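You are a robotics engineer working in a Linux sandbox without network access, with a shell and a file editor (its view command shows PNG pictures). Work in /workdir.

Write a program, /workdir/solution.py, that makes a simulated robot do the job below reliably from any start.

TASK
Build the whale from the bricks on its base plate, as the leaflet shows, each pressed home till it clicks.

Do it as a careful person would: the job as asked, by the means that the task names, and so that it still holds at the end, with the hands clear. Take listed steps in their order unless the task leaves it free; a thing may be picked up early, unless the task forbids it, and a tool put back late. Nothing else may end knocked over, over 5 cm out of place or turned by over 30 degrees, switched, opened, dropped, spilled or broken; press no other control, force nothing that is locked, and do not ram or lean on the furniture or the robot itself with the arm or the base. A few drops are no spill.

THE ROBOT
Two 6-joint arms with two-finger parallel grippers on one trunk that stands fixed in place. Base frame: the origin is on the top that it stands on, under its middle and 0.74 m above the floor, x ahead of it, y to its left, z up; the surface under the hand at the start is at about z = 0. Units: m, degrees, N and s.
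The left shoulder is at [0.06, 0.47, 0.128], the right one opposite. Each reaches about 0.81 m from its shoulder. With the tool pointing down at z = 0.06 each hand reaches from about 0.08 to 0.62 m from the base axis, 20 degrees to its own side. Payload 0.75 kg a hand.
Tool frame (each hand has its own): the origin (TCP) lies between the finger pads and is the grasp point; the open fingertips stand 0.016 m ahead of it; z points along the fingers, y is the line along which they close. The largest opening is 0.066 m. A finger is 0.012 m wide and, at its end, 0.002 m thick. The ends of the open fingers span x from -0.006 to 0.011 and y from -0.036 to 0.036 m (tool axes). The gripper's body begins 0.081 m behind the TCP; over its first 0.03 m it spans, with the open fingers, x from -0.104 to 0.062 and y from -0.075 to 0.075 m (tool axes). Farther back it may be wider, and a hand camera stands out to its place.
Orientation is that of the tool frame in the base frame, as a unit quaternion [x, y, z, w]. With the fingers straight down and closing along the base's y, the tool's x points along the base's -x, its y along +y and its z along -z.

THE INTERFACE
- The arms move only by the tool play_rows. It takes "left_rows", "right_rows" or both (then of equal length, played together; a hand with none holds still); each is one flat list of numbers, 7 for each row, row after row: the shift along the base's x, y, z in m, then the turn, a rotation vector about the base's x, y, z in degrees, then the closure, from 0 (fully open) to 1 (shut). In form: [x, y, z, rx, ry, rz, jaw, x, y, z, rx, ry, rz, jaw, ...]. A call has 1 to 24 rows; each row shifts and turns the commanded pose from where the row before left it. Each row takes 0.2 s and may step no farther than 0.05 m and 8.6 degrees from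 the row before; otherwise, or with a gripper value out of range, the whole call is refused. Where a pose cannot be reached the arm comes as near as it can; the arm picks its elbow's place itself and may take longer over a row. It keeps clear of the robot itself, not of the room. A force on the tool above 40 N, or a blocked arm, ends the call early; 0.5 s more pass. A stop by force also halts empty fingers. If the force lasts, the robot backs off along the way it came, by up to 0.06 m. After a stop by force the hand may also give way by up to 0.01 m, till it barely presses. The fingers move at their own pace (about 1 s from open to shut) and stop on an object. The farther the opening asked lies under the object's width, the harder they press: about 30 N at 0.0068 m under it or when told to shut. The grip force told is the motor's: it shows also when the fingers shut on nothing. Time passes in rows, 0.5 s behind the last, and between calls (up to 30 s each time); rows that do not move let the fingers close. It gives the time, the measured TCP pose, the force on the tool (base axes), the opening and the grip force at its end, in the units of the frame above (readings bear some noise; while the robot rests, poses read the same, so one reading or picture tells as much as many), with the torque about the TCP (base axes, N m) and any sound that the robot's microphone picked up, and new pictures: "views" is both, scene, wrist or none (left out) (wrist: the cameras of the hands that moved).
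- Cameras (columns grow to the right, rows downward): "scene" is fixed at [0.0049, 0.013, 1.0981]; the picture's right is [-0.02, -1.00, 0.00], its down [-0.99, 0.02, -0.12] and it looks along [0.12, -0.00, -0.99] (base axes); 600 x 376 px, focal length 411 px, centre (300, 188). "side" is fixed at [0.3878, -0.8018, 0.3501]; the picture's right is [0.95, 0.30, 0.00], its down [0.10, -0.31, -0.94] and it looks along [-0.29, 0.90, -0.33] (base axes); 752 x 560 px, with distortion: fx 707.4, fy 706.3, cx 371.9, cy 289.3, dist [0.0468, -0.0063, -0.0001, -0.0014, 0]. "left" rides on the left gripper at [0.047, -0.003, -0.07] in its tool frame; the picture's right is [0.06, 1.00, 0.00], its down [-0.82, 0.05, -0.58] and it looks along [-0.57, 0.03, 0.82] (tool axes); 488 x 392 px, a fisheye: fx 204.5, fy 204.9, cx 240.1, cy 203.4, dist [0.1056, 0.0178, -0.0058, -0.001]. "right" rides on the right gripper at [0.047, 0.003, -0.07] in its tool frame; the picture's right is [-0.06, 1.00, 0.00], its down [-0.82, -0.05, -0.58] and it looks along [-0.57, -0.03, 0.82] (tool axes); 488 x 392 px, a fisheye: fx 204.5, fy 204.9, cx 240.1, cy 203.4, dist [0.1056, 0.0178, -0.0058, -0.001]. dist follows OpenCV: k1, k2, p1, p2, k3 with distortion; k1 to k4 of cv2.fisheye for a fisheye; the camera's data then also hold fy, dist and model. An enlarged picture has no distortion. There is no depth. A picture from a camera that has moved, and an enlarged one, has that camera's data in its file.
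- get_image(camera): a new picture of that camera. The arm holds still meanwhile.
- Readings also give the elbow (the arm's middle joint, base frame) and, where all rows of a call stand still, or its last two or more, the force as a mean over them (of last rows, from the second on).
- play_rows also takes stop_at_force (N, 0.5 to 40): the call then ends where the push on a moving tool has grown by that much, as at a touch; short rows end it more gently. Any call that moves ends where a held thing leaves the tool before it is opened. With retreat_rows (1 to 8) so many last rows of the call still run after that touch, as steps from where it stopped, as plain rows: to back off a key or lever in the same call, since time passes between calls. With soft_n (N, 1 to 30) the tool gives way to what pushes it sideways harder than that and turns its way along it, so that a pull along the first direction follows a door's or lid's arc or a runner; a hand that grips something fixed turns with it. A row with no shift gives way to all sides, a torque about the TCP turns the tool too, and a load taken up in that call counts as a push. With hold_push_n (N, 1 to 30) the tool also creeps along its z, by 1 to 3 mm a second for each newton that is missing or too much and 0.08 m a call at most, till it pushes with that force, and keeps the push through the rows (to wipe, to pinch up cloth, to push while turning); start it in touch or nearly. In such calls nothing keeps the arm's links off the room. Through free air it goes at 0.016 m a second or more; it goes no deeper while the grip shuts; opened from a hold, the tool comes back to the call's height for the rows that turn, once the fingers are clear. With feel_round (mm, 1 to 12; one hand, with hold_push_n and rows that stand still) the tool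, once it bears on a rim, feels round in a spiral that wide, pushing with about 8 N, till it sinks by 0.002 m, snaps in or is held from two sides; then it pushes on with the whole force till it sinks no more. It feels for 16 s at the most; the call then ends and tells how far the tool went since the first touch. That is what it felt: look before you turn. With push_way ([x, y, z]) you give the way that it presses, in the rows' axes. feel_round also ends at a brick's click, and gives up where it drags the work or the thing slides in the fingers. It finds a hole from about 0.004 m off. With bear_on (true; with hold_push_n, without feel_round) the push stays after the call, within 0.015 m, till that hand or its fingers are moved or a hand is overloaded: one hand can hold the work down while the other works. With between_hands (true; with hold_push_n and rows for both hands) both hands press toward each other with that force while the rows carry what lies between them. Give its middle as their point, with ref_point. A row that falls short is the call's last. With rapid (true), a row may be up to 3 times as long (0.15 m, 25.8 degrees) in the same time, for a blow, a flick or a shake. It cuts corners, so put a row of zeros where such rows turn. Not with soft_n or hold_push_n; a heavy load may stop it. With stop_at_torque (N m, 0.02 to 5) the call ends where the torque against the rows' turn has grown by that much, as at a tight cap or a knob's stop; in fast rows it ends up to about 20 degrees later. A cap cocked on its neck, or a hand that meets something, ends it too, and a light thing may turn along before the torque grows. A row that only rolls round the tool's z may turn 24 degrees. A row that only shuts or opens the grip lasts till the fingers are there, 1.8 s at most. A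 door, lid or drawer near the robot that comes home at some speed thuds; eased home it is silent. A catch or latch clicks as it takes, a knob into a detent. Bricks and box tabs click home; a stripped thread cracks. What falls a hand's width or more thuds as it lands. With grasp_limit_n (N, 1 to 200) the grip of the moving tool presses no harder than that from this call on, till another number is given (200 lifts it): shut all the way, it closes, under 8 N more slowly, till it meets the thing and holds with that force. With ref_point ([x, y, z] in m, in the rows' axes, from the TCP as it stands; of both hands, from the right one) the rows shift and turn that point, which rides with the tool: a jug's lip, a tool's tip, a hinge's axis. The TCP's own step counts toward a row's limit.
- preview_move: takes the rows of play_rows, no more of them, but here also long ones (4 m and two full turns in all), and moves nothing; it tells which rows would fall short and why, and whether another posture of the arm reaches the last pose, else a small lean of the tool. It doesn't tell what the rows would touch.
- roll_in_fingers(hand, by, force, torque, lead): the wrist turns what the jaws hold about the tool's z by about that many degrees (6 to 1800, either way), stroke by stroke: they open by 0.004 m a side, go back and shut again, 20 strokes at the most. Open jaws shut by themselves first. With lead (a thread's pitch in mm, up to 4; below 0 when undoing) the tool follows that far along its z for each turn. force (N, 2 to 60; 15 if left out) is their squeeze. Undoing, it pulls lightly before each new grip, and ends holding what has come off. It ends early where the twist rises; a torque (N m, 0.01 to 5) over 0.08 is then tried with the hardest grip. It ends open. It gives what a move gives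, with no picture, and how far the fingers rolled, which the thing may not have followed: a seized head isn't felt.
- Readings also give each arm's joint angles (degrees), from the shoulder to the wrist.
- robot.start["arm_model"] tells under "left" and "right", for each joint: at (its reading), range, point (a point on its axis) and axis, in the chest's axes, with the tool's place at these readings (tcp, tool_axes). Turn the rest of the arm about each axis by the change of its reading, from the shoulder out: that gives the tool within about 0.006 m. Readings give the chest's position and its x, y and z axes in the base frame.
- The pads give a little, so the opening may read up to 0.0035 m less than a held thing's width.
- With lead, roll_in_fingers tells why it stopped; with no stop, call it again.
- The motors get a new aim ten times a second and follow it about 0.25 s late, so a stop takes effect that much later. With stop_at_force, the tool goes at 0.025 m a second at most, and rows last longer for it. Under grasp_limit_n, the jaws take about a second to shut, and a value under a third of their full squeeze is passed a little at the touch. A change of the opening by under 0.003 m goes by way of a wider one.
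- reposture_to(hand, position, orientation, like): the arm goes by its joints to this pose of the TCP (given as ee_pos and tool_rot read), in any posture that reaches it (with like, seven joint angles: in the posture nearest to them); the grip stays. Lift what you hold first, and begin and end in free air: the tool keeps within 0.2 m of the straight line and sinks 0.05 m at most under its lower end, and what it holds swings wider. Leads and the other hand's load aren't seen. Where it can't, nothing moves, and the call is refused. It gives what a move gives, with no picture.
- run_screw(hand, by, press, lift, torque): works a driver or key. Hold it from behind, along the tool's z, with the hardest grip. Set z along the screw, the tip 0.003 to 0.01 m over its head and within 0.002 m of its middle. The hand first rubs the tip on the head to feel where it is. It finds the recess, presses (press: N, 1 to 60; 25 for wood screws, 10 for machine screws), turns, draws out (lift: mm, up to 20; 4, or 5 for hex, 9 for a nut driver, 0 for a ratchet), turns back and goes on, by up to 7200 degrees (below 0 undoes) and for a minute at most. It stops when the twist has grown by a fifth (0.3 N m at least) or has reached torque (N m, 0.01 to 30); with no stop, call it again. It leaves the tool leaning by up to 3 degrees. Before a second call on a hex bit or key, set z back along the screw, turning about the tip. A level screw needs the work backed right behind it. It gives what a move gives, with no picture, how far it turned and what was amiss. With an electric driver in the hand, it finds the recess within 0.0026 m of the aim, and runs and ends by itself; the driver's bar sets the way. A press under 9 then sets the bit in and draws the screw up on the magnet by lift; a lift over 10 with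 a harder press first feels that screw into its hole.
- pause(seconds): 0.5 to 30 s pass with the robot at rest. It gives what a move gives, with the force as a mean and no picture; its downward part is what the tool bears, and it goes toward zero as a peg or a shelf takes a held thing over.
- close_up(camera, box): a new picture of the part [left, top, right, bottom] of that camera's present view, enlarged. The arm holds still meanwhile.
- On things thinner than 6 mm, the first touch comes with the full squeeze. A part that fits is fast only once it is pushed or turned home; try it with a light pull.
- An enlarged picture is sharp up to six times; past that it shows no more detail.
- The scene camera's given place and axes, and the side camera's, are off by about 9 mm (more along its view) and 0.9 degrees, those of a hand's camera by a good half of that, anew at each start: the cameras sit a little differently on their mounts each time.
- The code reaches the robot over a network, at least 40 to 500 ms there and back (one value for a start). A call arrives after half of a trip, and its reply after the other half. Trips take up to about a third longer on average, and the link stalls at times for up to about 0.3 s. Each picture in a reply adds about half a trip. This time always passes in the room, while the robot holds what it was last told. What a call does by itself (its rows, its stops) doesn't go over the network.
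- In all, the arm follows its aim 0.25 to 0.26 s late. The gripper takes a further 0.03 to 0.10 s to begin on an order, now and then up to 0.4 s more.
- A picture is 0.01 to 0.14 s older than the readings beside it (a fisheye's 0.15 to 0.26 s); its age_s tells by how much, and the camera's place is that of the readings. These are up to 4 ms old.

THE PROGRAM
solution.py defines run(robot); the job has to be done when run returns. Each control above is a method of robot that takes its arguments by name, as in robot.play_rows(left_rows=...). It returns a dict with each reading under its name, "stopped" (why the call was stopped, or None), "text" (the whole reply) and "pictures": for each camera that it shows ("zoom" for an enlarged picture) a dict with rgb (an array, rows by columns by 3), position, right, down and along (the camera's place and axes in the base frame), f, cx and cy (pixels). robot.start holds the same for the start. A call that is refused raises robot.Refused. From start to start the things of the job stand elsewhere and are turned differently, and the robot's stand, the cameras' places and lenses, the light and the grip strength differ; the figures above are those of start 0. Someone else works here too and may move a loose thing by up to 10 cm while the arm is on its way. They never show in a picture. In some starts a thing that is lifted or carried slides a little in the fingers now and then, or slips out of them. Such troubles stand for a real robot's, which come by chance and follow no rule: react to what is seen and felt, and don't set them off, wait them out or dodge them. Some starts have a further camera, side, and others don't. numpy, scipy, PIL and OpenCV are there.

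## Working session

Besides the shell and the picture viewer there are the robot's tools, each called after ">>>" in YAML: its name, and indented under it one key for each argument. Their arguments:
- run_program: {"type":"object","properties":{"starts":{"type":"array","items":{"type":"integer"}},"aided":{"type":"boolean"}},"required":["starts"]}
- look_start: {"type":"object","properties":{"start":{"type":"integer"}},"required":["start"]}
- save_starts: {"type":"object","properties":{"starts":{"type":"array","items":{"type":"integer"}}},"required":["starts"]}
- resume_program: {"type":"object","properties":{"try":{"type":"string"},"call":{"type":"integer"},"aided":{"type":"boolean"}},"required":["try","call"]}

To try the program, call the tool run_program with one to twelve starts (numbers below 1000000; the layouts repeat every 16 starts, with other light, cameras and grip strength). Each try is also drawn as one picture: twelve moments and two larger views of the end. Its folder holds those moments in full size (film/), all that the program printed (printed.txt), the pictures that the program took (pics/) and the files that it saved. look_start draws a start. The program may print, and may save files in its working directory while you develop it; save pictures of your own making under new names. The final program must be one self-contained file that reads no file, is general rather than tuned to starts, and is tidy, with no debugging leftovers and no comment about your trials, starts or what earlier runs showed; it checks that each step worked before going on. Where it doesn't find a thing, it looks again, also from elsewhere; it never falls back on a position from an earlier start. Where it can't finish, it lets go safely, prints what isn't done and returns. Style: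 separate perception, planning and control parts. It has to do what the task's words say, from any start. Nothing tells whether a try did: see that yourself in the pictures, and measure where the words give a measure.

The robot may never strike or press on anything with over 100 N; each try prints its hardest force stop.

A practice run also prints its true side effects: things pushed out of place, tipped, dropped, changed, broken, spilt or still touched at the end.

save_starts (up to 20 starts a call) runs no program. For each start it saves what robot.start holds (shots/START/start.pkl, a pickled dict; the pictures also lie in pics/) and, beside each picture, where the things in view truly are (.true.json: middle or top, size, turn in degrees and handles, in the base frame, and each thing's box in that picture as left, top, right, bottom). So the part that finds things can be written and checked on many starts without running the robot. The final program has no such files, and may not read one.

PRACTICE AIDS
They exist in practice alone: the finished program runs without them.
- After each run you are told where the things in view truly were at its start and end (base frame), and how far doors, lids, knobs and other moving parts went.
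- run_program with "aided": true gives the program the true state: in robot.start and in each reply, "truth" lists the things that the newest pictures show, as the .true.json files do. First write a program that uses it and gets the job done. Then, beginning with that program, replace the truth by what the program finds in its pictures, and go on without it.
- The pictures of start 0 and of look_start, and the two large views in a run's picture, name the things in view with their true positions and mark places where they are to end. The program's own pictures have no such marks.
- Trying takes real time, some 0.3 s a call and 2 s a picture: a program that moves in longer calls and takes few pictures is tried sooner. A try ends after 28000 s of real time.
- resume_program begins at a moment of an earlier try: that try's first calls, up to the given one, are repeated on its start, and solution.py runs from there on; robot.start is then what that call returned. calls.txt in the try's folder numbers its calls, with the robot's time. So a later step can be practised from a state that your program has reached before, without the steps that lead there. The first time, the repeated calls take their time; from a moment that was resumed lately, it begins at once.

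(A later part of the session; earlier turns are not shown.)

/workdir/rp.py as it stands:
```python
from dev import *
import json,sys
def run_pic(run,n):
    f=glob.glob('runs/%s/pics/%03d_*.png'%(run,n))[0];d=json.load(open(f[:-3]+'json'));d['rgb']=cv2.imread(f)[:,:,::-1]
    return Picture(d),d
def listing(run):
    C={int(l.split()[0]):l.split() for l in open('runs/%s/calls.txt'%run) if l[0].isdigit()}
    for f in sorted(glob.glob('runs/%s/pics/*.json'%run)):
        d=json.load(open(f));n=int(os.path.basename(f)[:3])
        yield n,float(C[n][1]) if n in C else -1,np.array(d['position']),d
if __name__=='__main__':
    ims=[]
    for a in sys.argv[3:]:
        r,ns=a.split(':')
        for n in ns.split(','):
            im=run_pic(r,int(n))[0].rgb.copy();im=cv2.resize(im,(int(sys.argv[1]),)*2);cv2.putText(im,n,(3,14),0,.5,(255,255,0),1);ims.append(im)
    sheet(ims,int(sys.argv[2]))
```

```bash
cd /workdir && cat src/e_table.py src/h_look.py
```

```text
# =============================================================================
# Perception: the map of the table
# =============================================================================

class Table:
    """What is known of the table: the board, the base plate with the steps done on it, and the loose parts."""

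    SAME_PLACE = 22 * MM

    def __init__(self):
        self.board = self.base = self.overview = None
        self.built, self.loose = [], []
        self.scene_shift = np.eye(4)

    @property
    def assembly(self):
        return Body([(BASE_PLATE.shape, np.eye(4))] + [(step.kind.shape, step.seat) for step in self.built])

    def standing(self, place):
        """The pose of a thing that stands flat on whatever is under that place."""
        return upright(place, floor_at(self.board, place[:3, 3]))

    def parts_near(self, point, distance):
        return [part for part in self.loose if part.distance(point) < distance]

    def candidates(self, kind):
        """The loose parts that may be of that kind, the likeliest first."""
        return sorted((part for part in self.loose if part.doubt(kind) < 0.7), key=lambda part: part.doubt(kind))

    def count(self, kind):
        """How many loose parts are clearly of that kind."""
        return sum(part.kind is kind and part.score > Sighting.CLEAR for part in self.loose)

    def has_turned_up(self, kind, before):
        """Whether more parts of that kind are known than `before`, and all that the leaflet still asks for."""
        return self.count(kind) >= max(before + 1, sum(step.kind is kind for step in LEAFLET[len(self.built):]))

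    def see_from_above(self, picture):
        """Take stock from the overhead picture."""
        picture.frame = self.scene_shift @ picture.frame
        board, score = find_board(picture)
        if score < FAIR_FIT:
            return
        self.board = upright(board, 0.0)
        fit = find_assembly(Ground(picture), self.assembly, self.base)
        covers = [(MAST, inverse(picture.frame), 6 * MM)]
        if fit.score > FAIR_FIT:
            if self.base is None or not alike(picture.frame @ fit.pose, self.base, 10 * MM):
                self.base = self.standing(picture.frame @ fit.pose)
            covers.append((self.assembly, fit.pose, 3 * MM))
        hidden = cover(*covers)
        self.overview = Ground(picture, hidden)
        self._update(self.overview, find_parts(self.overview, self.board, hidden))
        shot("scene", picture, (self.assembly, fit), *[(p.kind.body, Fit(inverse(picture.frame) @ p.pose, p.score)) for p in self.loose if p.kind], board=self.board, built=len(self.built))  #DBG
        log("scene board %.2f %s base %.2f %s" % (score, show(self.board), fit.score, show(self.base)), self.loose)  #DBG

    def see_base(self, picture, covers, least=FAIR_FIT):
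        """The fit of the base plate in a hand camera's picture, or None."""
        hidden = cover(*covers)
        fit = find_assembly(Ground(picture, hidden), self.assembly, self.base, hidden)
        shot("base", picture, (self.assembly, fit), covers=[(_desc(b), p, m) for b, p, m in covers], base=self.base, board=self.board)  #DBG
        return fit if fit.score > least else None

    def track_base(self, picture, base, covers):
        """The base plate's pose, from a picture that shows it close to `base`; or None."""
        whale, hidden = self.assembly, cover(*covers)
        fit = fit_edges(picture, whale, inverse(picture.frame) @ base, information_of(8 * MM, 3 * DEG), hidden)
        if fit.score < 0.5:
            level = whale.corners()[:, 2].mean()
            fit = max(fit, fit_standing(picture, whale, base, level, 7 * MM, np.arange(-2, 3, 2) * DEG, hidden),
                      key=lambda item: item.score)
        shot("seat", picture, (whale, fit))  #DBG
        log("  base %.2f" % fit.score, "moved", show(difference(picture.frame @ fit.pose, base)))  #DBG
        if fit.score < FAIR_FIT:
            return None
        self.base = self.standing(picture.frame @ fit.pose)
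        return picture.frame @ fit.pose

    def shows_base_down(self, picture, base, covers):
        """Whether the picture shows the base plate still standing at `base`, neither lifted nor tipped."""
        fit = fit_edges(picture, self.assembly, inverse(picture.frame) @ base, information_of(8 * MM, 3 * DEG),
                        cover(*covers))
        moved = difference(picture.frame @ fit.pose, base)
        log("base down %.2f" % fit.score, show(moved))  #DBG
        return fit.score >= FAIR_FIT and moved[2] <= 4 * MM and np.linalg.norm(moved[3:5]) <= 2.5 * DEG

    def see_part(self, picture, covers, kind, place, flat):
        """The fit of a loose part that should lie at `place`, flat or otherwise."""
        hidden = cover(*covers, (self.assembly, inverse(picture.frame) @ self.base, -1 * MM))
        if not flat:
            return fit_near(picture, kind, [inverse(picture.frame) @ place], hidden)
        yaws = np.arange(-6, 7, 3) * DEG
        return fit_standing(picture, kind.body, place, kind.shape.height, 7 * MM, yaws, hidden, 0.6 * MM)

    def see_seated(self, picture, covers, step, base, height):
        """The fit of the step's part, which should lie about that high over its seat on the base plate at `base`."""
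        base = inverse(picture.frame) @ base
        hidden = cover(*covers, (self.assembly, base, -0.3 * MM))
        return fit_near(picture, step.kind, [base @ step.seat @ pose((0, 0, height))], hidden, steady=True)

    def see_from_hand(self, picture, covers, middle, radius):
        """Take stock of what a hand camera shows round `middle`. Returns the sightings, nearest first."""
        hidden = cover(*covers, (self.assembly, inverse(picture.frame) @ self.base, 4 * MM))
        ground = Ground(picture, hidden, [middle[:2] - radius - 0.06, middle[:2] + radius + 0.06])
        log("rim", show(difference(fit_rim(picture, self.board, hidden), self.board)))  #DBG
        self.board = fit_rim(picture, self.board, hidden)

        def wanted(point, whole):
            away = np.linalg.norm((point - middle)[:2])
            return away < (radius if whole or not self.parts_near(point, 45 * MM) else 45 * MM)

        sightings = find_parts(ground, self.board, hidden, wanted)
        sightings.sort(key=lambda part: part.distance(middle))
        self._update(ground, sightings)
        shot("scan", picture, *[(p.kind.body, Fit(inverse(picture.frame) @ p.pose, p.score)) for p in sightings if p.kind], covers=[(_desc(b), p, m) for b, p, m in covers], base=self.base, board=self.board, built=len(self.built), middle=middle, radius=radius)  #DBG
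        log("scan", sightings)  #DBG
        return sightings

    def see_stray(self, picture, covers, kind, middle):
        """The pose of a part that lies awry near `middle`, on the table or on the whale; or None."""
        back, whale = inverse(picture.frame), self.assembly
        covers = covers + [(part.kind.body, back @ part.pose, 3 * MM) for part in self.parts_near(middle, 0.2)
                           if part.score > Sighting.CLEAR]
        fit = fit_edges(picture, whale, back @ self.base, information_of(8 * MM, 3 * DEG), cover(*covers))
        base = fit.pose if fit.score > FAIR_FIT - 0.12 else back @ self.base
        built = [(Body(whale.members[1:]), base, 3 * MM)] if self.built else []
        area = [middle[:2] - 0.16, middle[:2] + 0.16]
        ground = Ground(picture, cover(*covers, *built), area)
        middles = [spot for spot in spots_of(ground, kind, floor_at(self.board, middle))
                   if not behind(self.board, spot)]
        if np.linalg.norm((middle - self.base[:3, 3])[:2]) < 0.1:
            studs = whale.studs()
            for x in np.arange(-60, 61, 20) * MM:
                tops = np.unique(studs[np.abs(studs[:, 0] - x) < PITCH, 2].round(4))[-2:]
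                middles += [apply(picture.frame @ base, (x, 0, top + STUD_H + kind.shape.height / 2)) for top in tops]
        fit = find_stray(Ground(picture, cover(*covers), area), kind, middles, covers, (whale, base), self.board)
        shot("stray", picture, (kind.body, fit), covers=[(_desc(b), p, m) for b, p, m in covers], base=self.base, board=self.board, built=len(self.built), middle=middle, kind=kind.name)  #DBG
        log("stray %.2f" % fit.score, show(picture.frame @ fit.pose), len(middles), STRAYS); del STRAYS[:], DOUBTS[:]  #DBG
        place = picture.frame @ fit.pose
        return place if fit.score > FAIR_FIT and not behind(self.board, place[:3, 3]) else None

    def correct_overview(self, error):
        """The overhead camera sits a little off its given place: shift all that it has shown and will show."""
        shift = pose(np.r_[error[:2], 0])
        self.board, self.scene_shift = shift @ self.board, shift @ self.scene_shift
        for part in self.loose:
            part.pose = shift @ part.pose

    def _update(self, ground, sightings):
        """Strike out parts that are seen to be gone; a sighting replaces what was known of its place, if better."""
        self.loose = [part for part in self.loose if not ground.shows_bare(part.pose[:3, 3] + (0, 0, PLATE_H))]
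        for sighting in sightings:
            same = self.parts_near(sighting.pose[:3, 3], self.SAME_PLACE if sighting.whole else 45 * MM)
            sure = [part.kind for part in same if part.inspected and part.score > Sighting.CLEAR]
            sighting.inspected = sighting.kind in sure
            if (sighting.whole or not same) and (ground.close or not sure):
                self.forget(*same)
                self.loose.append(sighting)

    def forget(self, *parts):
        self.loose = [part for part in self.loose if part not in parts]

    def note(self, kind, place):
        """A part of that kind has been put down there; with no kind, something unknown has been felt there."""
        self.loose.insert(0, Sighting(place[:3, 3], np.zeros(3), {} if kind is None else {kind: (2.0, place)}))


# =============================================================================
# Control: getting about and looking round
# =============================================================================

class Surveyor:
    """Moves the arms over the table and keeps its map up to date.

    `lost` tells that the whereabouts of the part in work are in doubt, and `last_seen` is where it was last seen
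    or held. `vantages` are the places from which it has been looked for.
    """

    LOOKOUTS = [(0.07, 0.24), (0.22, 0.47), (0.13, 0.07), (0.24, 0.26), (0.4, 0.46), (0.36, 0.22), (0.28, 0.05)]

    def __init__(self, robot):
        self.robot, self.ear, self.table = robot, Ear(), Table()
        self.arms = {arm.reach: arm for arm in (Arm(robot, "left", self.ear), Arm(robot, "right", self.ear))}
        self.at_work = self.last_seen = None
        self.lost, self.vantages = False, []

    @property
    def planner(self):
        return Planner(self.table, list(self.arms))

    # --- getting about -------------------------------------------------------

    def park(self, arm):
        """Take the hand out of the other arm's way and out of the overhead camera's view."""
        goal = hand_down(0.3, 1.02 * arm.reach.shoulder[1], 0.2, 0.0)
        if self.at_work is arm:
            self.travel(arm, goal)
            self.at_work = None
        elif np.linalg.norm(difference(goal, arm.tips)[:3]) > 0.03:
            arm.follow([raised(arm.tips, max(0.2 - arm.tips[2, 3], 0)), goal])

    def travel(self, arm, goal):
        """Carry the hand to the goal; only one arm at a time is over the table."""
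        if self.at_work not in (None, arm):
            self.park(self.at_work)
        self.at_work = arm
        log("travel", arm.side, show(goal))  #DBG
        if STATE["clock"] > STATE["until"]: save(); raise SystemExit  #DBG
        arm.follow(self.planner.route(arm.reach, arm.tips, goal, arm.outline()), 0.045)
        if np.linalg.norm(difference(goal, arm.tips)[:3]) > 20 * MM:
            raise Setback("the %s hand did not get where it was sent" % arm.side)

    def go_over(self, reach, tips, least=LOOSE_TOP + Planner.HOVER):
        """Bring the open hand of the arm with that reach above the pose, clear of the whale; returns the arm."""
        arm = self.arms.get(reach)
        if arm is not None:
            arm.set_opening(OPEN_WIDTH)
            lift = Obstacles(assembly_boxes(self.table)).lift_over(apply(tips, arm.outline()), 8 * MM)
            self.travel(arm, raised(tips, max(lift + HEADROOM, least - tips[2, 3])))
        return arm

    def go_to_see(self, point):
        """Bring a hand to where its camera shows that point, each time from another side; returns the arm or None."""
        arm = self.go_over(*self.planner.viewpoint(point, self.vantages))
        if arm is not None:
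            self.vantages.append(arm.camera[:3, 3])
        return arm

    def go_over_seat(self, step, least):
        _, reach, grip = self.planner.best_seater(step)
        return self.go_over(reach, self.table.base @ self.planner.seating(reach, step, grip)[1] @ grip, least)

    # --- taking stock --------------------------------------------------------

    def survey(self):
        """Map the table from above, with both arms out of the way."""
        if self.at_work is not None:
            self.park(self.at_work)
        self.table.see_from_above(overhead_picture(self.robot))
        for arm in self.arms.values():
            if self.table.base is None:
                self.table.see_from_above(Picture(self.robot.get_image(camera=arm.side)["pictures"][arm.side]))
        if self.table.base is None:
            raise Setback("the base plate is not to be seen")

    def choose_heading(self):
        """The bare base plate is alike from both ends: point the whale so that its seats are easiest to reach."""
        options = []
        for _ in range(2):
            self.table.base = self.table.base @ flat_pose(0, 0, 0, np.pi)
            planner = self.planner
            options.append((sum(min(planner.best_seater(step)[0], 20) for step in LEAFLET), self.table.base))
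        self.table.base = min(options, key=lambda option: option[0])[1]
        log("heading", [o[0] for o in options], show(self.table.base))  #DBG

    def get_bearings(self):
        """Map the table and calibrate the arms, so that all three cameras see the base plate at one place."""
        table, arms, places = self.table, list(self.arms.values()), []
        for arm in arms:
            self.park(arm)
        self.survey()
        self.choose_heading()
        from_above = table.base
        for arm in arms:
            self.find_fingers(arm)
            track = object()
            for side in (-1, 1):
                self.view_base(arm, side * 25 * DEG, side * 40 * MM, track)
            places.append(table.base)
        if not (alike(*places, 50 * MM, 9 * DEG) and alike(table.base, from_above, 65 * MM, 9 * DEG)):
            raise Setback("the base plate has moved")
        swings = np.array([np.cross((0, 0, 1), table.base[:3, 3] - arm.reach.shoulder) for arm in arms])
        turns = np.linalg.solve(swings[:, :2].T * (1, -1), difference(places[1], places[0])[:2])
        for arm, turn in zip(arms, turns):
            arm.calibration.offsets[0] += turn * arm.chain.axes[0, 2]
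        table.base = nudged(table.base, turns[1] * np.r_[swings[1], 0, 0, 1])
        table.correct_overview(difference(table.base, from_above))
        log("bearings", turns / DEG, show(difference(places[1], places[0])), show(difference(table.base, from_above)))  #DBG

    def find_fingers(self, arm):
        """Measure where the hand's camera sits, by a look at the fingers against the plain board."""
        side, best = np.sign(arm.reach.shoulder[1]), 0.0
        for along, turn in ((0.3, 0), (0.2, 15), (0.26, -15)):
            self.travel(arm, hand_down(*apply(self.table.board, (-side * along, -0.02, 0.1)), (turn - side * 90) * DEG))
            mount, score = arm.find_own_fingers()
            if score > best:
                arm.mount, best = mount, score
            if best > 0.9:
                break
        if best < 0.6:
            raise Setback("the %s camera does not show its fingers" % arm.side)
        arm.set_opening(OPEN_WIDTH)

    def scan(self, arm, radius=0.13, picture=None):
        """Map what lies round the hand; returns the sightings."""
        picture = picture or arm.look()
        if arm.load is not None:
            arm.see_load(picture)
        middle = arm.tips[:3, 3]
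        seen = self.table.see_from_hand(picture, arm.covers(2 * MM), middle, radius)
        for part in seen:
            part.inspected |= (part.whole or part.score > Sighting.CLEAR) and part.distance(middle) < 0.06
        return seen

    def sweep(self, most_seen, done):
        """Scan the places of which the overhead camera sees at most that share, the worst first, till done."""
        overview, lookouts = self.table.overview, []
        for reach, (x, y) in itertools.product(self.arms, self.LOOKOUTS):
            point = np.array([x, y * np.sign(reach.shoulder[1]), 0.13])
            near = np.linalg.norm(overview.points[..., :2] - point[:2], axis=2) < 0.09
            lookouts.append((overview.bare[near].mean(), reach, point))
        for seen, reach, point in sorted(lookouts, key=lambda lookout: lookout[0]):
            if done() or seen > most_seen:
                return
            planner = self.planner
            views = [hand_down(*point, yaw) for yaw in np.arange(-180, 180, 45) * DEG]
            self.arms[reach].set_opening(OPEN_WIDTH)
            self.travel(self.arms[reach], min(views, key=lambda tips: planner.strain(reach, tips)))
            self.scan(self.arms[reach], 0.17)

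    # --- looking at the base plate -------------------------------------------

    def view_base(self, arm, turn=0.0, aside=0.0, track=None):
        """Find the base plate from a height at which the hand's camera shows all of it; returns the picture."""
        table = self.table
        height = max(0.1, apply(table.base, table.assembly.corners())[:, 2].max() + 0.06)
        tips = hand_down(*table.base[:2, 3], height, arm.reach.bearing(table.base[:3, 3]) + turn)
        tips[:3, 3] = arm.reach.towards(apply(tips, (0.02, aside, 0)), 40 * MM)
        self.travel(arm, tips)
        picture = arm.look(surroundings(table.base, BASE_PLATE.shape, 60 * MM))
        fit = table.see_base(picture, arm.covers(2 * MM), FAIR_FIT - 0.12 * self.lost)
        if fit is None:
            self.survey()
            raise Setback("the base plate is not where it was")
        table.base = table.standing(arm.learn_from(fit, track, Board.FLOOR))
        picture.frame = arm.camera
        log("calib %.2f" % fit.score, fit.rivalled, show(table.base), arm.calibration.offsets / DEG)  #DBG
        return picture

    def look_down_on(self, arm, grip):
        """Bring the hand over the pose `grip` in the base plate's frame, and see where the base plate is."""
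        table = self.table
        for _ in range(4):
            expected, goal = table.base, table.base @ grip
            if not self.planner.attainable(arm.reach, goal):
                raise Setback("the base plate is out of reach")
            lift = Obstacles(assembly_boxes(table)).lift_over(apply(goal, arm.outline()), 20 * MM)
            self.travel(arm, raised(goal, max(lift + HEADROOM, 20 * MM)))
            picture = arm.look(surroundings(expected, BASE_PLATE.shape, 15 * MM))
            if arm.load is not None:
                arm.see_load(picture)
            fit = table.see_base(picture, arm.covers())
            if fit is None:
                self.survey()
                continue
            base = arm.learn_from(fit, floor=Board.FLOOR)
            table.base = table.standing(base)
            log("hover %.2f" % fit.score, fit.rivalled, show(difference(base, expected)), arm.calibration.offsets / DEG)  #DBG
            if fit.rivalled and not alike(base, expected, 7 * MM):
                self.view_base(arm)
            elif alike(base @ grip, goal, 20 * MM, 10 * DEG):
                return base
        raise Setback("the base plate is not where it was")

    def measure_base(self, picture, base, covers):
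        base = self.table.track_base(picture, base, covers)
        if base is None:
            raise Setback("the base plate is not where it was")
        return base

    def views_of(self, point, step):
        """Look at that place from several sides in turn; yields the arm and its picture."""
        table = self.table
        if np.linalg.norm((point - table.base[:3, 3])[:2]) > 0.09:
            for _ in range(2):
                arm = self.go_to_see(point)
                if arm is not None:
                    picture = arm.look()
                    self.scan(arm, picture=picture)
                    yield arm, picture
            return
        arm = self.go_over_seat(step, step.seat[2, 3] + 50 * MM)
        picture = arm.look(surroundings(table.base, BASE_PLATE.shape, 30 * MM))
        fit = table.see_base(picture, arm.covers(2 * MM), FAIR_FIT - 0.12)
        if fit is not None:
            table.base = table.standing(picture.frame @ fit.pose)
            yield arm, picture
        for turn in (-35 * DEG, 35 * DEG):
            yield arm, self.view_base(arm, turn)
```

```bash
cd /workdir && cat src/i_handle.py src/j_build.py
```

```text
# =============================================================================
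# Control: taking, laying down and seating a part
# =============================================================================

class Handler(Surveyor):
    """Handles single parts, and checks each move with the hand's camera.

    `on_studs` tells that the held part may be caught on the whale's studs, so that it must not be lifted blindly;
    `left_at` is where a part that did not go home was last seen.
    """

    RESTING, ENTERED = STUD_H + 0.1 * MM, STUD_H - 1.8 * MM

    def __init__(self, robot):
        super().__init__(robot)
        self.wanted_room = Planner.LEAST_ROOM
        self.on_studs, self.left_at = False, None

    # --- taking and laying down ----------------------------------------------

    def close_in(self, arm, kind, place, grip, flat=True):
        """Bring the fingers just above the part at `place` and look at it once more; returns its pose."""
        table, goal = self.table, place @ grip
        over = raised(goal, max(apply(place, kind.shape.corners)[:, 2].max() + STUD_H + 8 * MM - goal[2, 3],
                                self.planner.low.lift_over(apply(goal, arm.outline()), 0.0) + 5 * MM))
        level = raised(goal, arm.tips[2, 3] - goal[2, 3])
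        if abs(wrap(hand_yaw(goal) - hand_yaw(arm.tips))) > 20 * DEG:
            self.travel(arm, level)
        arm.follow([level, over], 15 * MM)
        picture = arm.look(surroundings(place, kind.shape, 8 * MM))
        fit = table.see_part(picture, arm.covers(), kind, place, flat)
        shot("take", picture, (kind.body, fit))  #DBG
        log("take %.2f" % fit.score, show(difference(arm.camera @ fit.pose, place)), arm.calibration.offsets / DEG, "leeway %.0f" % (arm.reach.leeway(goal) / MM))  #DBG
        if fit.score < FAIR_FIT:
            raise Setback("the %s is no longer where it was" % kind.name)
        if flat:
            return upright(arm.learn_from(fit, floor=floor_at(table.board, place[:3, 3])))
        return arm.camera @ fit.pose

    def take(self, arm, kind, place, grasp, flat=True):
        """Shut the fingers on the part that lies at `place`."""
        arm.set_opening(grasp.opening)
        place = self.close_in(arm, kind, place, grasp.tips, flat)
        goal = place @ grasp.tips
        arm.follow([raised(goal, arm.tips[2, 3] - goal[2, 3]), goal], 8 * MM)
        if not arm.settle(goal, 0.9 * MM if grasp.tips[2, 3] < PLATE_H else 2 * MM):
            self.grow_cautious(arm.reach, goal)
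            raise Setback("the fingers don't get down beside the %s" % kind.name)
        arm.grip(0.0)
        log("grip %.1f" % (arm.opening / MM), show(difference(goal, arm.tips)))  #DBG
        if not arm.grips_a_part:
            raise Setback("the fingers missed the %s" % kind.name)
        arm.load, arm.held = kind, inverse(arm.tips) @ place
        arm.held[1, 3] = inverse(grasp.tips)[1, 3]
        self.on_studs = self.lost = False
        self.table.forget(*self.table.parts_near(place[:3, 3], Table.SAME_PLACE))

    def grow_cautious(self, reach, tips):
        """The hand was held up on its way to that pose: keep farther from the robot itself, or from other parts."""
        near = min(reach.leeway(tips), self.planner.elbow_room(tips) - reach.caution)
        if near < 15 * MM:
            reach.caution += max(near, 0) + 4 * MM
        else:
            self.wanted_room += 1.5 * MM

    def drop_caution(self):
        self.wanted_room = Planner.LEAST_ROOM
        for reach in self.arms:
            reach.caution = 0.0

    def lift(self, arm):
        """Raise the part that has been taken, and see how it sits in the fingers."""
        arm.rise(22 * MM)
        self.ear.clicked = False
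        arm.see_load(arm.look(surroundings(arm.tips @ arm.held, arm.load.shape, 8 * MM)), steady=False)

    def comes_free(self, arm):
        """Raise the held part a little and see whether the base plate stays down; if it comes along, go back."""
        start, area = arm.tips, surroundings(self.table.base, BASE_PLATE.shape, 15 * MM)
        self.on_studs = True
        base = self.measure_base(arm.look(area), self.table.base, arm.covers())
        arm.rise(10 * MM)
        self.on_studs = not self.table.shows_base_down(arm.look(area), base, arm.covers())
        if self.on_studs:
            arm.follow([start], 5 * MM)
        return not self.on_studs

    def put_down(self, arm, step, taker):
        """Lay the held part where the arm with the reach `taker` can take it again."""
        kind, table = arm.load, self.table
        for _ in range(4):
            grip = laying(kind.shape, arm.held)
            place = self.planner.free_spot(step, grip, arm.reach, taker, arm.tips[:3, 3])
            if place is None:
                break
            log("put down", show(place))  #DBG
            self.travel(arm, raised(place @ grip, LOOSE_TOP + HEADROOM - place[2, 3]))
            self.scan(arm)
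            grip = laying(kind.shape, arm.held)
            if self.planner.room_for(kind.shape, place, grip) < 3 * MM:
                continue
            goal = place @ grip
            arm.follow([raised(goal, arm.tips[2, 3] - goal[2, 3]), raised(goal, 3 * MM)], 10 * MM)
            if arm.tips[2, 3] - goal[2, 3] < 8 * MM:
                arm.press(2.0, max(arm.tips[2, 3] - goal[2, 3], 0))
            if arm.tips[2, 3] - goal[2, 3] < 3.5 * MM:
                table.note(kind, upright(arm.tips @ arm.held, place[2, 3]))
                self.let_go(arm, 44 * MM)
                return
            table.note(None, place)
            arm.relax()
            arm.rise(25 * MM)
        raise Setback("there is no room to put the %s down" % kind.name)

    @staticmethod
    def let_go(arm, opening):
        arm.load = None
        arm.relax()
        arm.grip(opening)
        arm.rise(26 * MM)

    # --- dragging things into reach ------------------------------------------

    @staticmethod
    def drag(arm, tips, shift):
        """Set the shut fingertips among the studs of a thing and drag it by the shift."""
        arm.grip(0.0)
        arm.follow([raised(tips, arm.tips[2, 3] - tips[2, 3]), raised(tips, STUD_H + 4 * MM)], 10 * MM)
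        arm.hop(tips, 2.0)
        arm.drag(shift, 3.0)
        arm.relax()
        arm.rise(20 * MM)
        arm.set_opening(OPEN_WIDTH)

    def bring_base_into_reach(self):
        """Drag the base plate a little if the arms can hardly reach the seats that are left."""
        shift = self.planner.better_place_for_base(LEAFLET[len(self.table.built):], 45 * MM)
        reach, grip = (None, None) if shift is None else self.planner.dragging_base(shift)
        if reach is None:
            return
        log("drag base", shift / MM)  #DBG
        arm = self.arms[reach]
        arm.set_opening(OPEN_WIDTH)
        self.look_down_on(arm, grip)
        self.drag(arm, self.table.base @ grip, shift)
        self.table.base = pose(shift) @ self.table.base
        self.look_down_on(arm, grip)

    def drag_free(self, kind, place, flat=True):
        """Drag the part at `place` to where the fingers get round it; returns the arm, which then stands over it."""
        way = self.planner.freeing(kind.shape, place)
        self.drop_caution()
        if way is None:
            raise Setback("the fingers can't get round the %s" % kind.name)
        reach, grip, shift = way
        log("drag part", shift / MM)  #DBG
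        arm = self.go_over(reach, place @ grip)
        arm.set_opening(Grasp.OPENINGS[0])
        place = self.close_in(arm, kind, place, grip, flat)
        self.last_seen = place[:3, 3] + shift
        self.drag(arm, place @ grip, shift)
        return self.go_over(reach, pose(shift) @ place @ grip)

    # --- seating -------------------------------------------------------------

    def seat(self, arm, step):
        """Put the held part on its seat and press it home."""
        self.press_home(arm, step, self.press_on(arm, step, *self.set_on(arm, step)))

    def set_on(self, arm, step):
        """Set the part lightly on the studs till it is seen to lie right. Returns the base plate's pose and the gap.

        Each landing that misses shifts the aim of the next ones.
        """
        table, shape = self.table, step.kind.shape
        seat = self.planner.seating(arm.reach, step, inverse(arm.held))[1]
        base = self.look_down_on(arm, seat @ inverse(arm.held))
        landings, just_landed, bias = 0, False, np.zeros(2)
        for _ in range(20):
            lies = inverse(base @ seat) @ arm.tips @ arm.held
            aside, height = lie_of(shape, lies)
            room = finger_room(table, seat @ inverse(arm.held))
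            if just_landed:
                bias = np.clip(bias - (0.7 if landings > 1 else 0.25) * lies[:2, 3], -4 * MM, 4 * MM)
            rest = base @ seat @ pose((*bias, self.RESTING)) @ inverse(arm.held)
            allowed = np.interp(landings, (2, 8), (0.55 * MM, 1.0 * MM)) + 0.8 * MM * (height < self.ENTERED)
            if aside < allowed and height < self.RESTING + 0.6 * MM:
                return base, height
            self.on_studs = False
            if room < -3.4 * MM or not self.planner.attainable(arm.reach, rest):
                raise Setback("the %s has slid too far in the fingers" % step.kind.name)
            lean = tilt_of(inverse(rest) @ arm.tips_at(arm.trimmed(rest, arm.joints)))
            just_landed = height < 12 * MM and lean < 1.6 * DEG
            if just_landed:
                self.on_studs, landings = True, landings + 1
                arm.hop(rest, 3.0)
            else:
                self.come_close(arm, rest, base @ side_step(table, step) @ inverse(base))
            picture = arm.look(surroundings(base @ seat, shape, 22 * MM))
            arm.see_load(picture, [(table.assembly, inverse(picture.frame) @ base, -0.5 * MM)])
            base = self.measure_base(picture, base, arm.covers())
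        raise Setback("the %s does not find its studs" % step.kind.name)

    @staticmethod
    def come_close(arm, rest, aside):
        """Go to just above `rest`, shifted aside, and leaning so that the wrist's last step sets the hand upright."""
        goal = arm.tips_at(arm.trimmed(raised(aside @ rest, 3.5 * MM), arm.joints_for(rest, arm.joints)))
        clear = raised(arm.tips, max(goal[2, 3] + 3 * MM - arm.tips[2, 3], 0))
        arm.follow([clear, raised(goal, clear[2, 3] - goal[2, 3]), goal], 8 * MM)

    def press_on(self, arm, step, base, gap):
        """Press the held part down by the gap and let go; only lightly where the fingers would jam among the studs."""
        self.on_studs, bottom = True, arm.tips[2, 3] - gap
        if finger_room(self.table, inverse(base) @ raised(arm.tips, -gap)) <= 0:
            arm.press(4.5, 0.0)
        else:
            for force in (min(7 + 2.8 * len(studs_under(self.table, step)), 30), 33):
                arm.press(force, max(arm.tips[2, 3] - bottom, 0))
                if self.ear.clicked:
                    break
        self.lost, self.last_seen = True, arm.tips[:3, 3]
        self.let_go(arm, 39 * MM)
        return base

    def press_home(self, arm, step, base):
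        """Push on the part's studs till it is seen to be down and has clicked."""
        kind, shape, studs = step.kind, step.kind.shape, studs_under(self.table, step)
        for pushes in range(4):
            picture = arm.look(surroundings(base @ step.seat, shape, 22 * MM))
            part = (kind.body, inverse(picture.frame) @ base @ step.seat, 3 * MM)
            base = self.measure_base(picture, base, arm.covers() + [part])
            fit = self.table.see_seated(picture, arm.covers(), step, base, 0 if self.ear.clicked else 2 * MM)
            shot("sure", picture, (kind.body, fit))  #DBG
            lies = inverse(base @ step.seat) @ picture.frame @ fit.pose
            gap, aside = apply(lies, studs)[:, 2].max(), lie_of(shape, lies)[0]
            there = fit.score > FAIR_FIT - 0.07 and aside < 2.5 * MM and gap > -3 * MM
            log("SURE %.2f" % fit.score, "gap %.1f" % (gap / MM), "click", self.ear.clicked)  #DBG
            if self.ear.clicked and (gap < 1.6 * MM or pushes or not there):
                return
            if pushes == 3 and there and gap < 1.6 * MM:
                print("The %s is down, but no click was heard." % kind.name)
                return
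            if not there or pushes == 3 or (gap > self.ENTERED and pushes > (0 if aside > MM else 1)):
                self.left_at = picture.frame @ fit.pose if there else None
                raise Setback("the %s is not seated" % kind.name)
            middle = np.r_[np.clip(studs.mean(0)[:2], shape.studs.min(0), shape.studs.max(0)), shape.height + STUD_H]
            force = min(14 + 2 * len(studs) + 6 * pushes, 33)
            self.push_studs(arm, apply(base @ step.seat @ lies, middle), force, max(lies[2, 3], 0))

    @staticmethod
    def push_studs(arm, point, force, gap):
        """Set the fingertips on the studs at both sides of the point, push them down by the gap, and draw back."""
        top = hand_down(*point, hand_yaw(arm.tips))
        arm.grip(PITCH - TIP_THICK)
        arm.follow([raised(top, arm.tips[2, 3] - top[2, 3]), raised(top, 4 * MM)], 8 * MM)
        arm.hop(top, 3.0)
        arm.press(force, gap)
        arm.relax()
        arm.rise(16 * MM)
        arm.grip(44 * MM)


# =============================================================================
# Control: the job
# =============================================================================

class Builder(Handler):
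    """Builds the whale step by step, and gets over setbacks. Past `PATIENCE` seconds it tries nothing twice."""

    ATTEMPTS = 8
    PATIENCE = 2000
    RELAY_COST = 1.3

    def build(self):
        """Do the leaflet's steps in their order, each only once the one before it is done."""
        if not self.persist(self.get_bearings):
            return
        self.persist(self.sweep, 0.85, lambda: sum(part.known for part in self.table.loose) >= len(LEAFLET))
        for step in LEAFLET:
            log("==== STEP", len(self.table.built), step.kind.name)  #DBG
            self.drop_caution()
            self.lost = self.ear.clicked = False
            self.last_seen, self.left_at, self.vantages = self.table.base[:3, 3], None, []
            if not self.persist(self.add, step):
                return
            self.table.built.append(step)
            save()  #DBG

    def withdraw(self):
        """Lay down whatever is still held, and take the hand away."""
        if len(self.table.built) < len(LEAFLET):
            self.persist(self.recover)
        if self.at_work is not None:
            self.persist(self.park, self.at_work)

    def add(self, step):
        """Fetch the step's part, seat it and check it; after a setback, go on from where the part is."""
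        if self.lost and self.retrieve(step):
            return
        self.bring_base_into_reach()
        self.seat(self.fetch(step), step)

    # --- fetching a part -----------------------------------------------------

    def fetch(self, step):
        """Returns the arm that now holds the step's part; the other arm brings the part nearer if need be."""
        for relays in range(4):
            arm, part, grasp, direct = self.find(step, self.RELAY_COST * 4 ** relays)
            self.take(arm, step.kind, upright(part.pose), grasp)
            self.lift(arm)
            if direct:
                return arm
            self.put_down(arm, step, self.planner.best_seater(step)[1])
        raise Setback("the %s can't be brought to its seat" % step.kind.name)

    def find(self, step, relay_cost):
        """Bring a hand over a part of the step's kind and make sure of it. Returns how to take it."""
        table, arm, seen, searches = self.table, None, [], 0
        for attempt in range(12):
            if not table.candidates(step.kind):
                arm, seen, searches = None, [], searches + 1
                if searches > 3:
                    break
                self.search(step.kind)
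            planner, candidates = self.planner, table.candidates(step.kind)
            for part in candidates:
                if part in seen and part.inspected and part.distance(arm.tips[:3, 3]) < 0.06:
                    plan = planner.fetching(step, part, [arm.reach], relay_cost, self.wanted_room)
                    if plan is not None:
                        log("plan", arm.side, "open", plan[1].opening, "centred", plan[1].plain, "direct", plan[2])  #DBG
                        return arm, part, plan[1], plan[2]
            part, plan = candidates[0], None
            if part.known and part.kind.shape.columns == step.kind.shape.columns:
                plan = planner.fetching(step, part, list(self.arms), relay_cost, self.wanted_room)
            if part.kind is step.kind:
                self.last_seen = part.pose[:3, 3]
            table.forget(part)
            if part in seen and part.known and part.kind is step.kind and (plan is None or attempt == 8):
                arm = self.drag_free(part.kind, table.standing(part.pose))
            elif plan is None:
                arm = self.go_to_see(part.pose[:3, 3])
            else:
                arm = self.go_over(plan[0], table.standing(part.pose) @ plan[1].tips)
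            seen = [] if arm is None else self.scan(arm)
        self.lost = True
        raise Setback("no %s can be taken" % step.kind.name)

    def search(self, kind):
        """Look for a missing part from above, then with the hands."""
        self.survey()
        self.sweep(1.0, lambda: self.table.candidates(kind))
        if not self.table.candidates(kind):
            self.lost = True
            raise Setback("no %s is to be found" % kind.name)

    # --- after a setback -----------------------------------------------------

    @staticmethod
    def succeeds(action, *arguments):
        """Do something, and tell whether it went well. A refused call counts as a setback like any other."""
        try:
            action(*arguments)
        except Exception as setback:
            print("Setback:", setback)
            log("SETBACK", setback); STATE["setbacks"] += 1  #DBG
            if not isinstance(setback, Setback): import traceback; print(traceback.format_exc()[-900:])  #DBG
            return False
        return True

    def persist(self, action, *arguments):
        """Do something, and after a setback get free and try again. Tells whether it was done."""
        for attempt in range(self.ATTEMPTS):
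            if (attempt == 0 or self.succeeds(self.recover)) and self.succeeds(action, *arguments):
                return True
            if max(arm.clock for arm in self.arms.values()) > self.PATIENCE:
                break
            if STATE["setbacks"] >= STATE["most"]: break  #DBG
        return False

    def recover(self):
        """Get the hand free and empty, and see what lies under it."""
        arm, table = self.at_work, self.table
        if arm is None:
            return
        load, arm.load = arm.load, None
        caught = self.on_studs or arm.stopped
        arm.relax()
        arm.grip((1 - arm.closure) * OPEN_WIDTH)
        if load is not None and arm.grips_a_part and not caught:
            arm.load = load
            arm.rise(25 * MM)
            self.put_down(arm, LEAFLET[len(table.built)], arm.reach)
            return
        if arm.closure == 1 and arm.opening > 4 * MM:
            self.let_go(arm, max(arm.opening + 4 * MM, 38 * MM))
        arm.rise(max(LOOSE_TOP + Planner.HOVER - arm.tips[2, 3], 15 * MM))
        arm.grip(OPEN_WIDTH)
        if load is not None:
            self.lost, self.last_seen = True, arm.tips[:3, 3]
        known = table.count(load)
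        self.scan(arm)
        if table.has_turned_up(load, known):
            self.lost = False

    def find_fallen(self, step):
        """The pose of the step's part if it lies tipped over on the table or anyhow on the whale; else None."""
        table, kind, known = self.table, step.kind, self.table.count(step.kind)
        spots = [part.pose[:3, 3] for part in table.loose
                 if part.score < Sighting.CLEAR and colour_distance(part.tint, kind.colour) < 4]
        spots += [table.base[:3, 3], self.last_seen]
        spots.sort(key=lambda spot: np.linalg.norm((spot - self.last_seen)[:2]))
        while spots:
            for arm, picture in self.views_of(spots[0], step):
                if table.has_turned_up(kind, known):
                    return None
                place = table.see_stray(picture, arm.covers(2 * MM), kind, spots[0])
                if place is not None:
                    return place
            spots = [spot for spot in spots if np.linalg.norm((spot - spots[0])[:2]) > 0.06]
        return None

    def retrieve(self, step):
        """Deal with a part that has gone astray: get it onto its seat (True), or else lay it down flat."""
        table, shape = self.table, step.kind.shape
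        tried, self.left_at = self.left_at, None
        place = self.find_fallen(step) if tried is None else tried
        if place is None:
            self.lost = False
            return self.ear.clicked
        self.last_seen = place[:3, 3]
        table.forget(*table.parts_near(place[:3, 3], table.SAME_PLACE))
        aside, height = lie_of(shape, inverse(table.base @ step.seat) @ place)
        over = apply(place, shape.corners)[:, 2].max() + 25 * MM
        way = self.planner.rescuing(shape, place)
        lies_right = aside < (2.5 * MM if way is None else 1.0 * MM) or (aside < 2.5 * MM and height < self.ENTERED)
        if tried is None and lies_right and height < self.RESTING + 3 * MM:
            self.press_home(self.go_over_seat(step, over), step, table.base)
            return True
        if way is None:
            self.scan(self.drag_free(step.kind, place, flat=False))
            return False
        reach, grasp = way
        arm = self.go_over(reach, place @ grasp.tips, over)
        self.take(arm, step.kind, place, grasp, flat=False)
        on_base = (np.abs(apply(inverse(table.base), place[:3, 3])[:2]) < BASE_PLATE.shape.half).all()
        if on_base and not self.comes_free(arm):
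            if aside > 4 * MM:
                raise Setback("what was taken for the %s is fixed to the whale" % step.kind.name)
            self.press_home(arm, step, self.press_on(arm, step, table.base, height))
            return True
        self.lift(arm)
        strain = self.planner.seating(reach, step, inverse(arm.held))[0]
        if on_base and arm.held[2, 2] < -0.99 and strain < Planner.MOST_STRAIN:
            self.seat(arm, step)
            return True
        self.put_down(arm, step, self.planner.best_seater(step)[1])
        return False


def run(robot):
    builder = Builder(robot)
    builder.build()
    builder.withdraw()
    left = [step.kind.name for step in LEAFLET[len(builder.table.built):]]
    print("Not placed: " + ", ".join(left) if left else "The whale is built.")
    save(); print("clock", STATE["clock"])  #DBG
```

```bash
cd /workdir && python3 -c "
from rp import *
for n,t,p,d in listing('032_start99'):
    if t>560: print(n,t,p.round(3),end=' | ')
"
```

```text
277 563.4 [-0.03  0.21  0.11] | 279 569.1 [0.25 0.09 0.17] | 281 573.3 [0.25 0.09 0.15] | 283 579.6 [0.25 0.09 0.15] | 288 589.3 [0.25 0.09 0.17] | 291 594.2 [0.33 0.36 0.14] | 293 597.3 [0.33 0.36 0.1 ] | 297 602.8 [0.32 0.36 0.1 ] | 299 607.0 [0.28 0.34 0.12] | 306 626.6 [0.31 0.33 0.15] | 309 633.0 [0.31 0.33 0.13] | 313 639.4 [0.31 0.33 0.12] | 316 644.5 [0.38 0.01 0.17] | 318 647.3 [0.38 0.01 0.16] | 324 658.1 [0.22 0.18 0.14] | 331 678.3 [0.23 0.18 0.15] | 333 681.9 [0.23 0.18 0.13] | 337 689.5 [0.23 0.18 0.12] | 341 696.5 [0.38 0.01 0.17] | 343 699.1 [0.38 0.01 0.16] | 348 709.4 [0.22 0.18 0.14] | 355 730.5 [0.21 0.18 0.15] | 358 735.6 [0.22 0.18 0.13] | 362 742.3 [0.22 0.18 0.12] | 365 745.6 [0.38 0.01 0.17] | 367 749.7 [0.38 0.01 0.16] | 369 751.5 [0.38 0.01 0.16] | 375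 769.1 [0.23 0.18 0.14] | 382 780.8 [0.23 0.18 0.15] | 384 785.9 [0.23 0.18 0.12] | 388 801.2 [0.23 0.18 0.12] | 391 805.1 [0.38 0.01 0.17] | 393 806.9 [0.38 0.01 0.16] | 399 813.5 [0.25 0.18 0.14] | 406 828.1 [0.25 0.18 0.15] | 408 830.1 [0.25 0.18 0.13] | 412 839.2 [0.25 0.18 0.12] | 415 844.9 [0.38 0.01 0.17] | 418 850.3 [0.38 0.01 0.16] | 420 855.6 [0.38 0.01 0.16] | 427 871.1 [0.38 0.01 0.2 ] | 430 881.8 [0.28 0.03 0.19] | 433 888.6 [0.29 0.03 0.18] | 438 894.4 [0.29 0.03 0.15] | 440 898.9 [0.29 0.03 0.16] | 442 903.6 [0.29 0.03 0.18] | 444 906.1 [0.29 0.03 0.17] | 446 913.9 [0.29 0.03 0.16] | 448 921.3 [0.29 0.03 0.15] | 453 928.8 [0.29 0.03 0.18] | 455 930.6 [0.2  0.23 0.16] | 457 934.8 [0.2  0.23 0.13] | 461 943.2 [0.2  0.23 0.13] | 464 949.9 [0.26 0.04 0.19] | 466 953.1 [0.25 0.04 0.16] | 468 955.1 [0.26 0.04 0.16] | 
```

```bash
cd /workdir && python3 rp.py 400 4 032_start99:306,309,313,316,318,324,331,333,337,341,343,348,365,367,369,427
```

```text
(no output)
```

View /workdir/v/l.png

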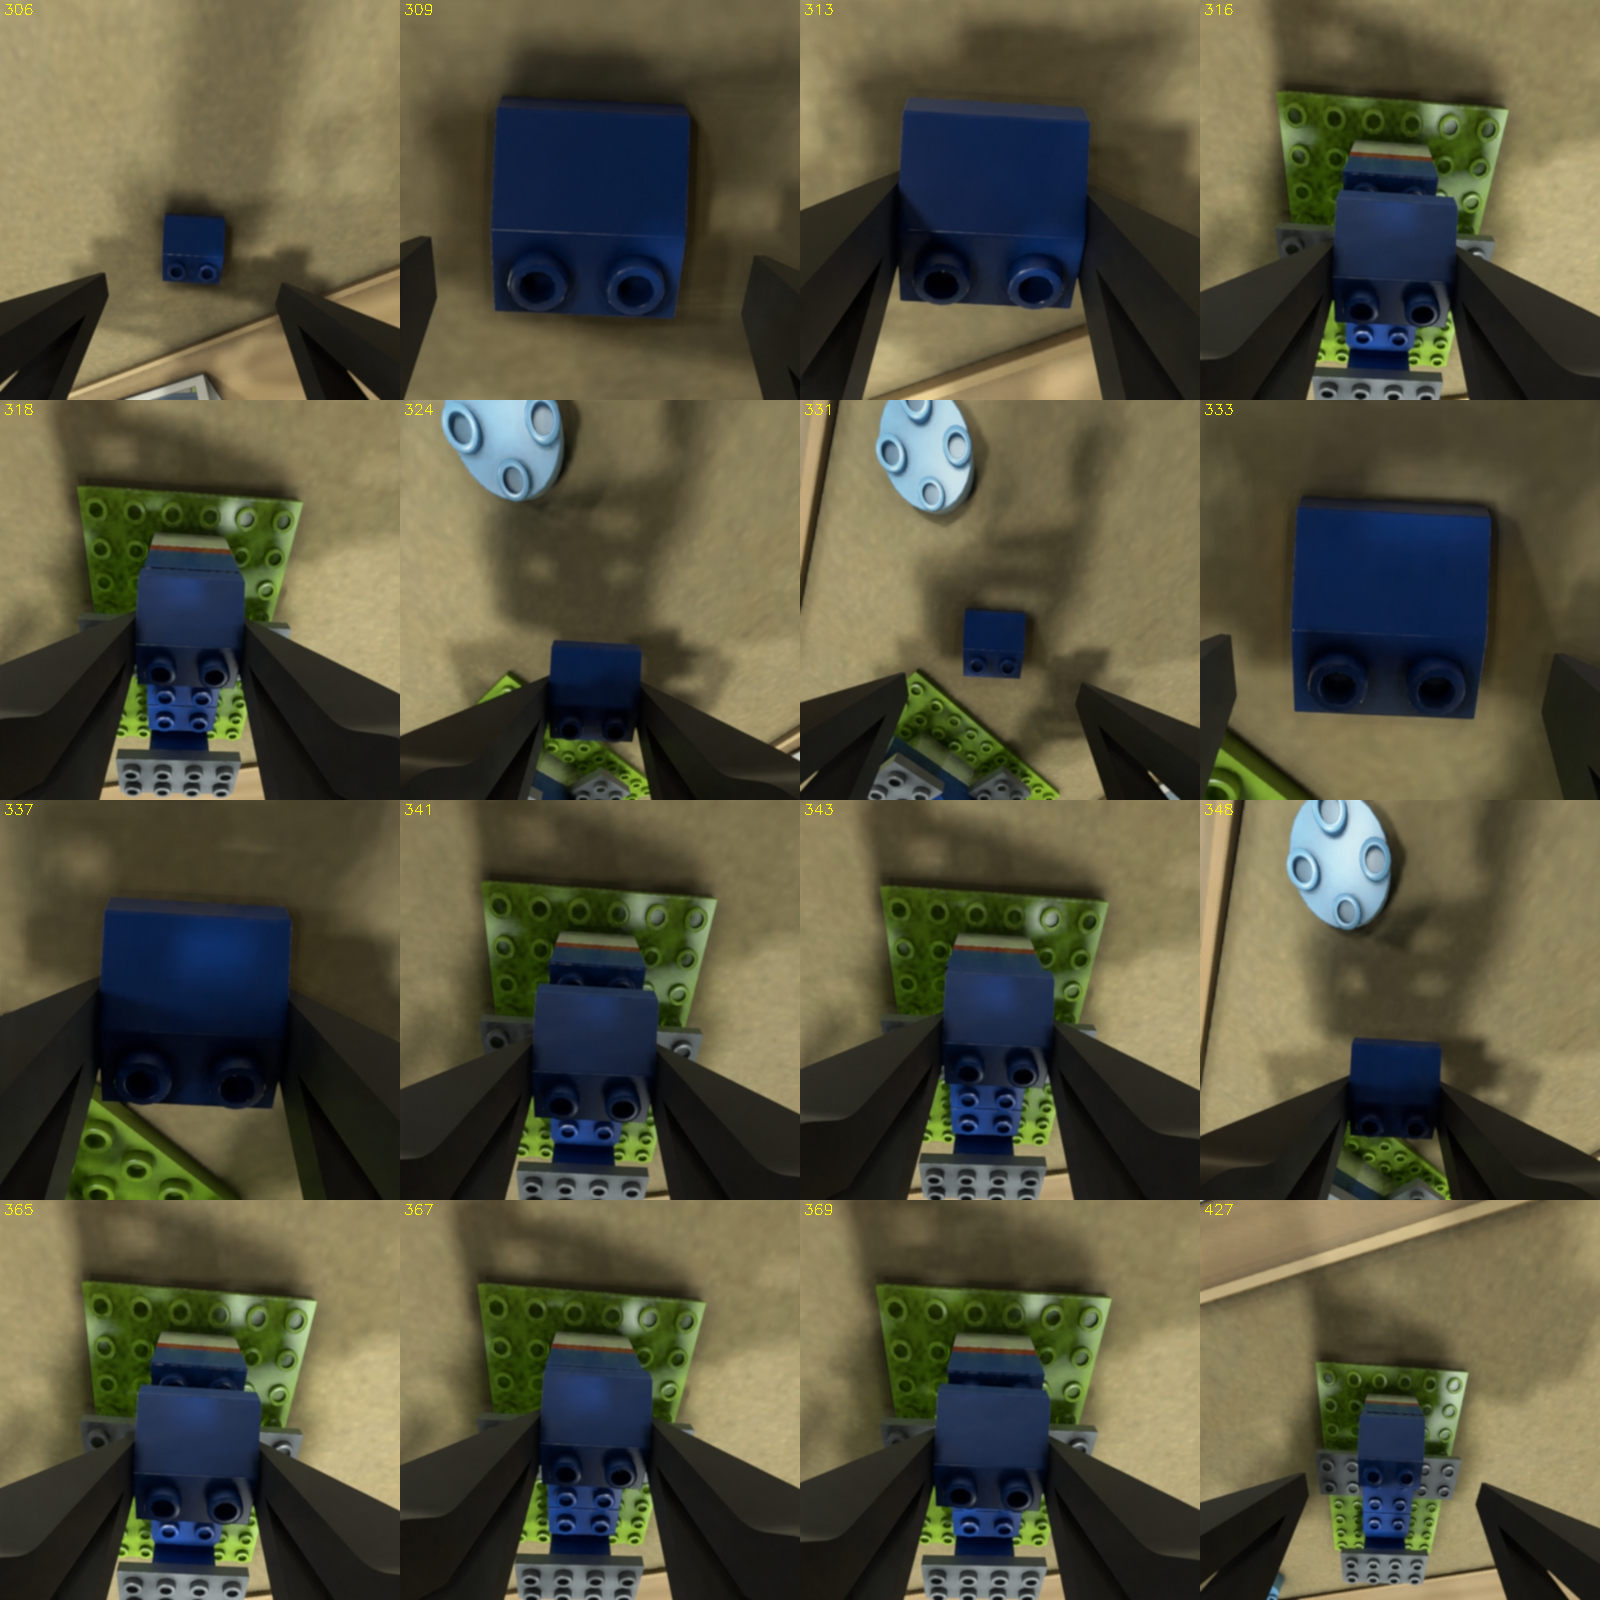

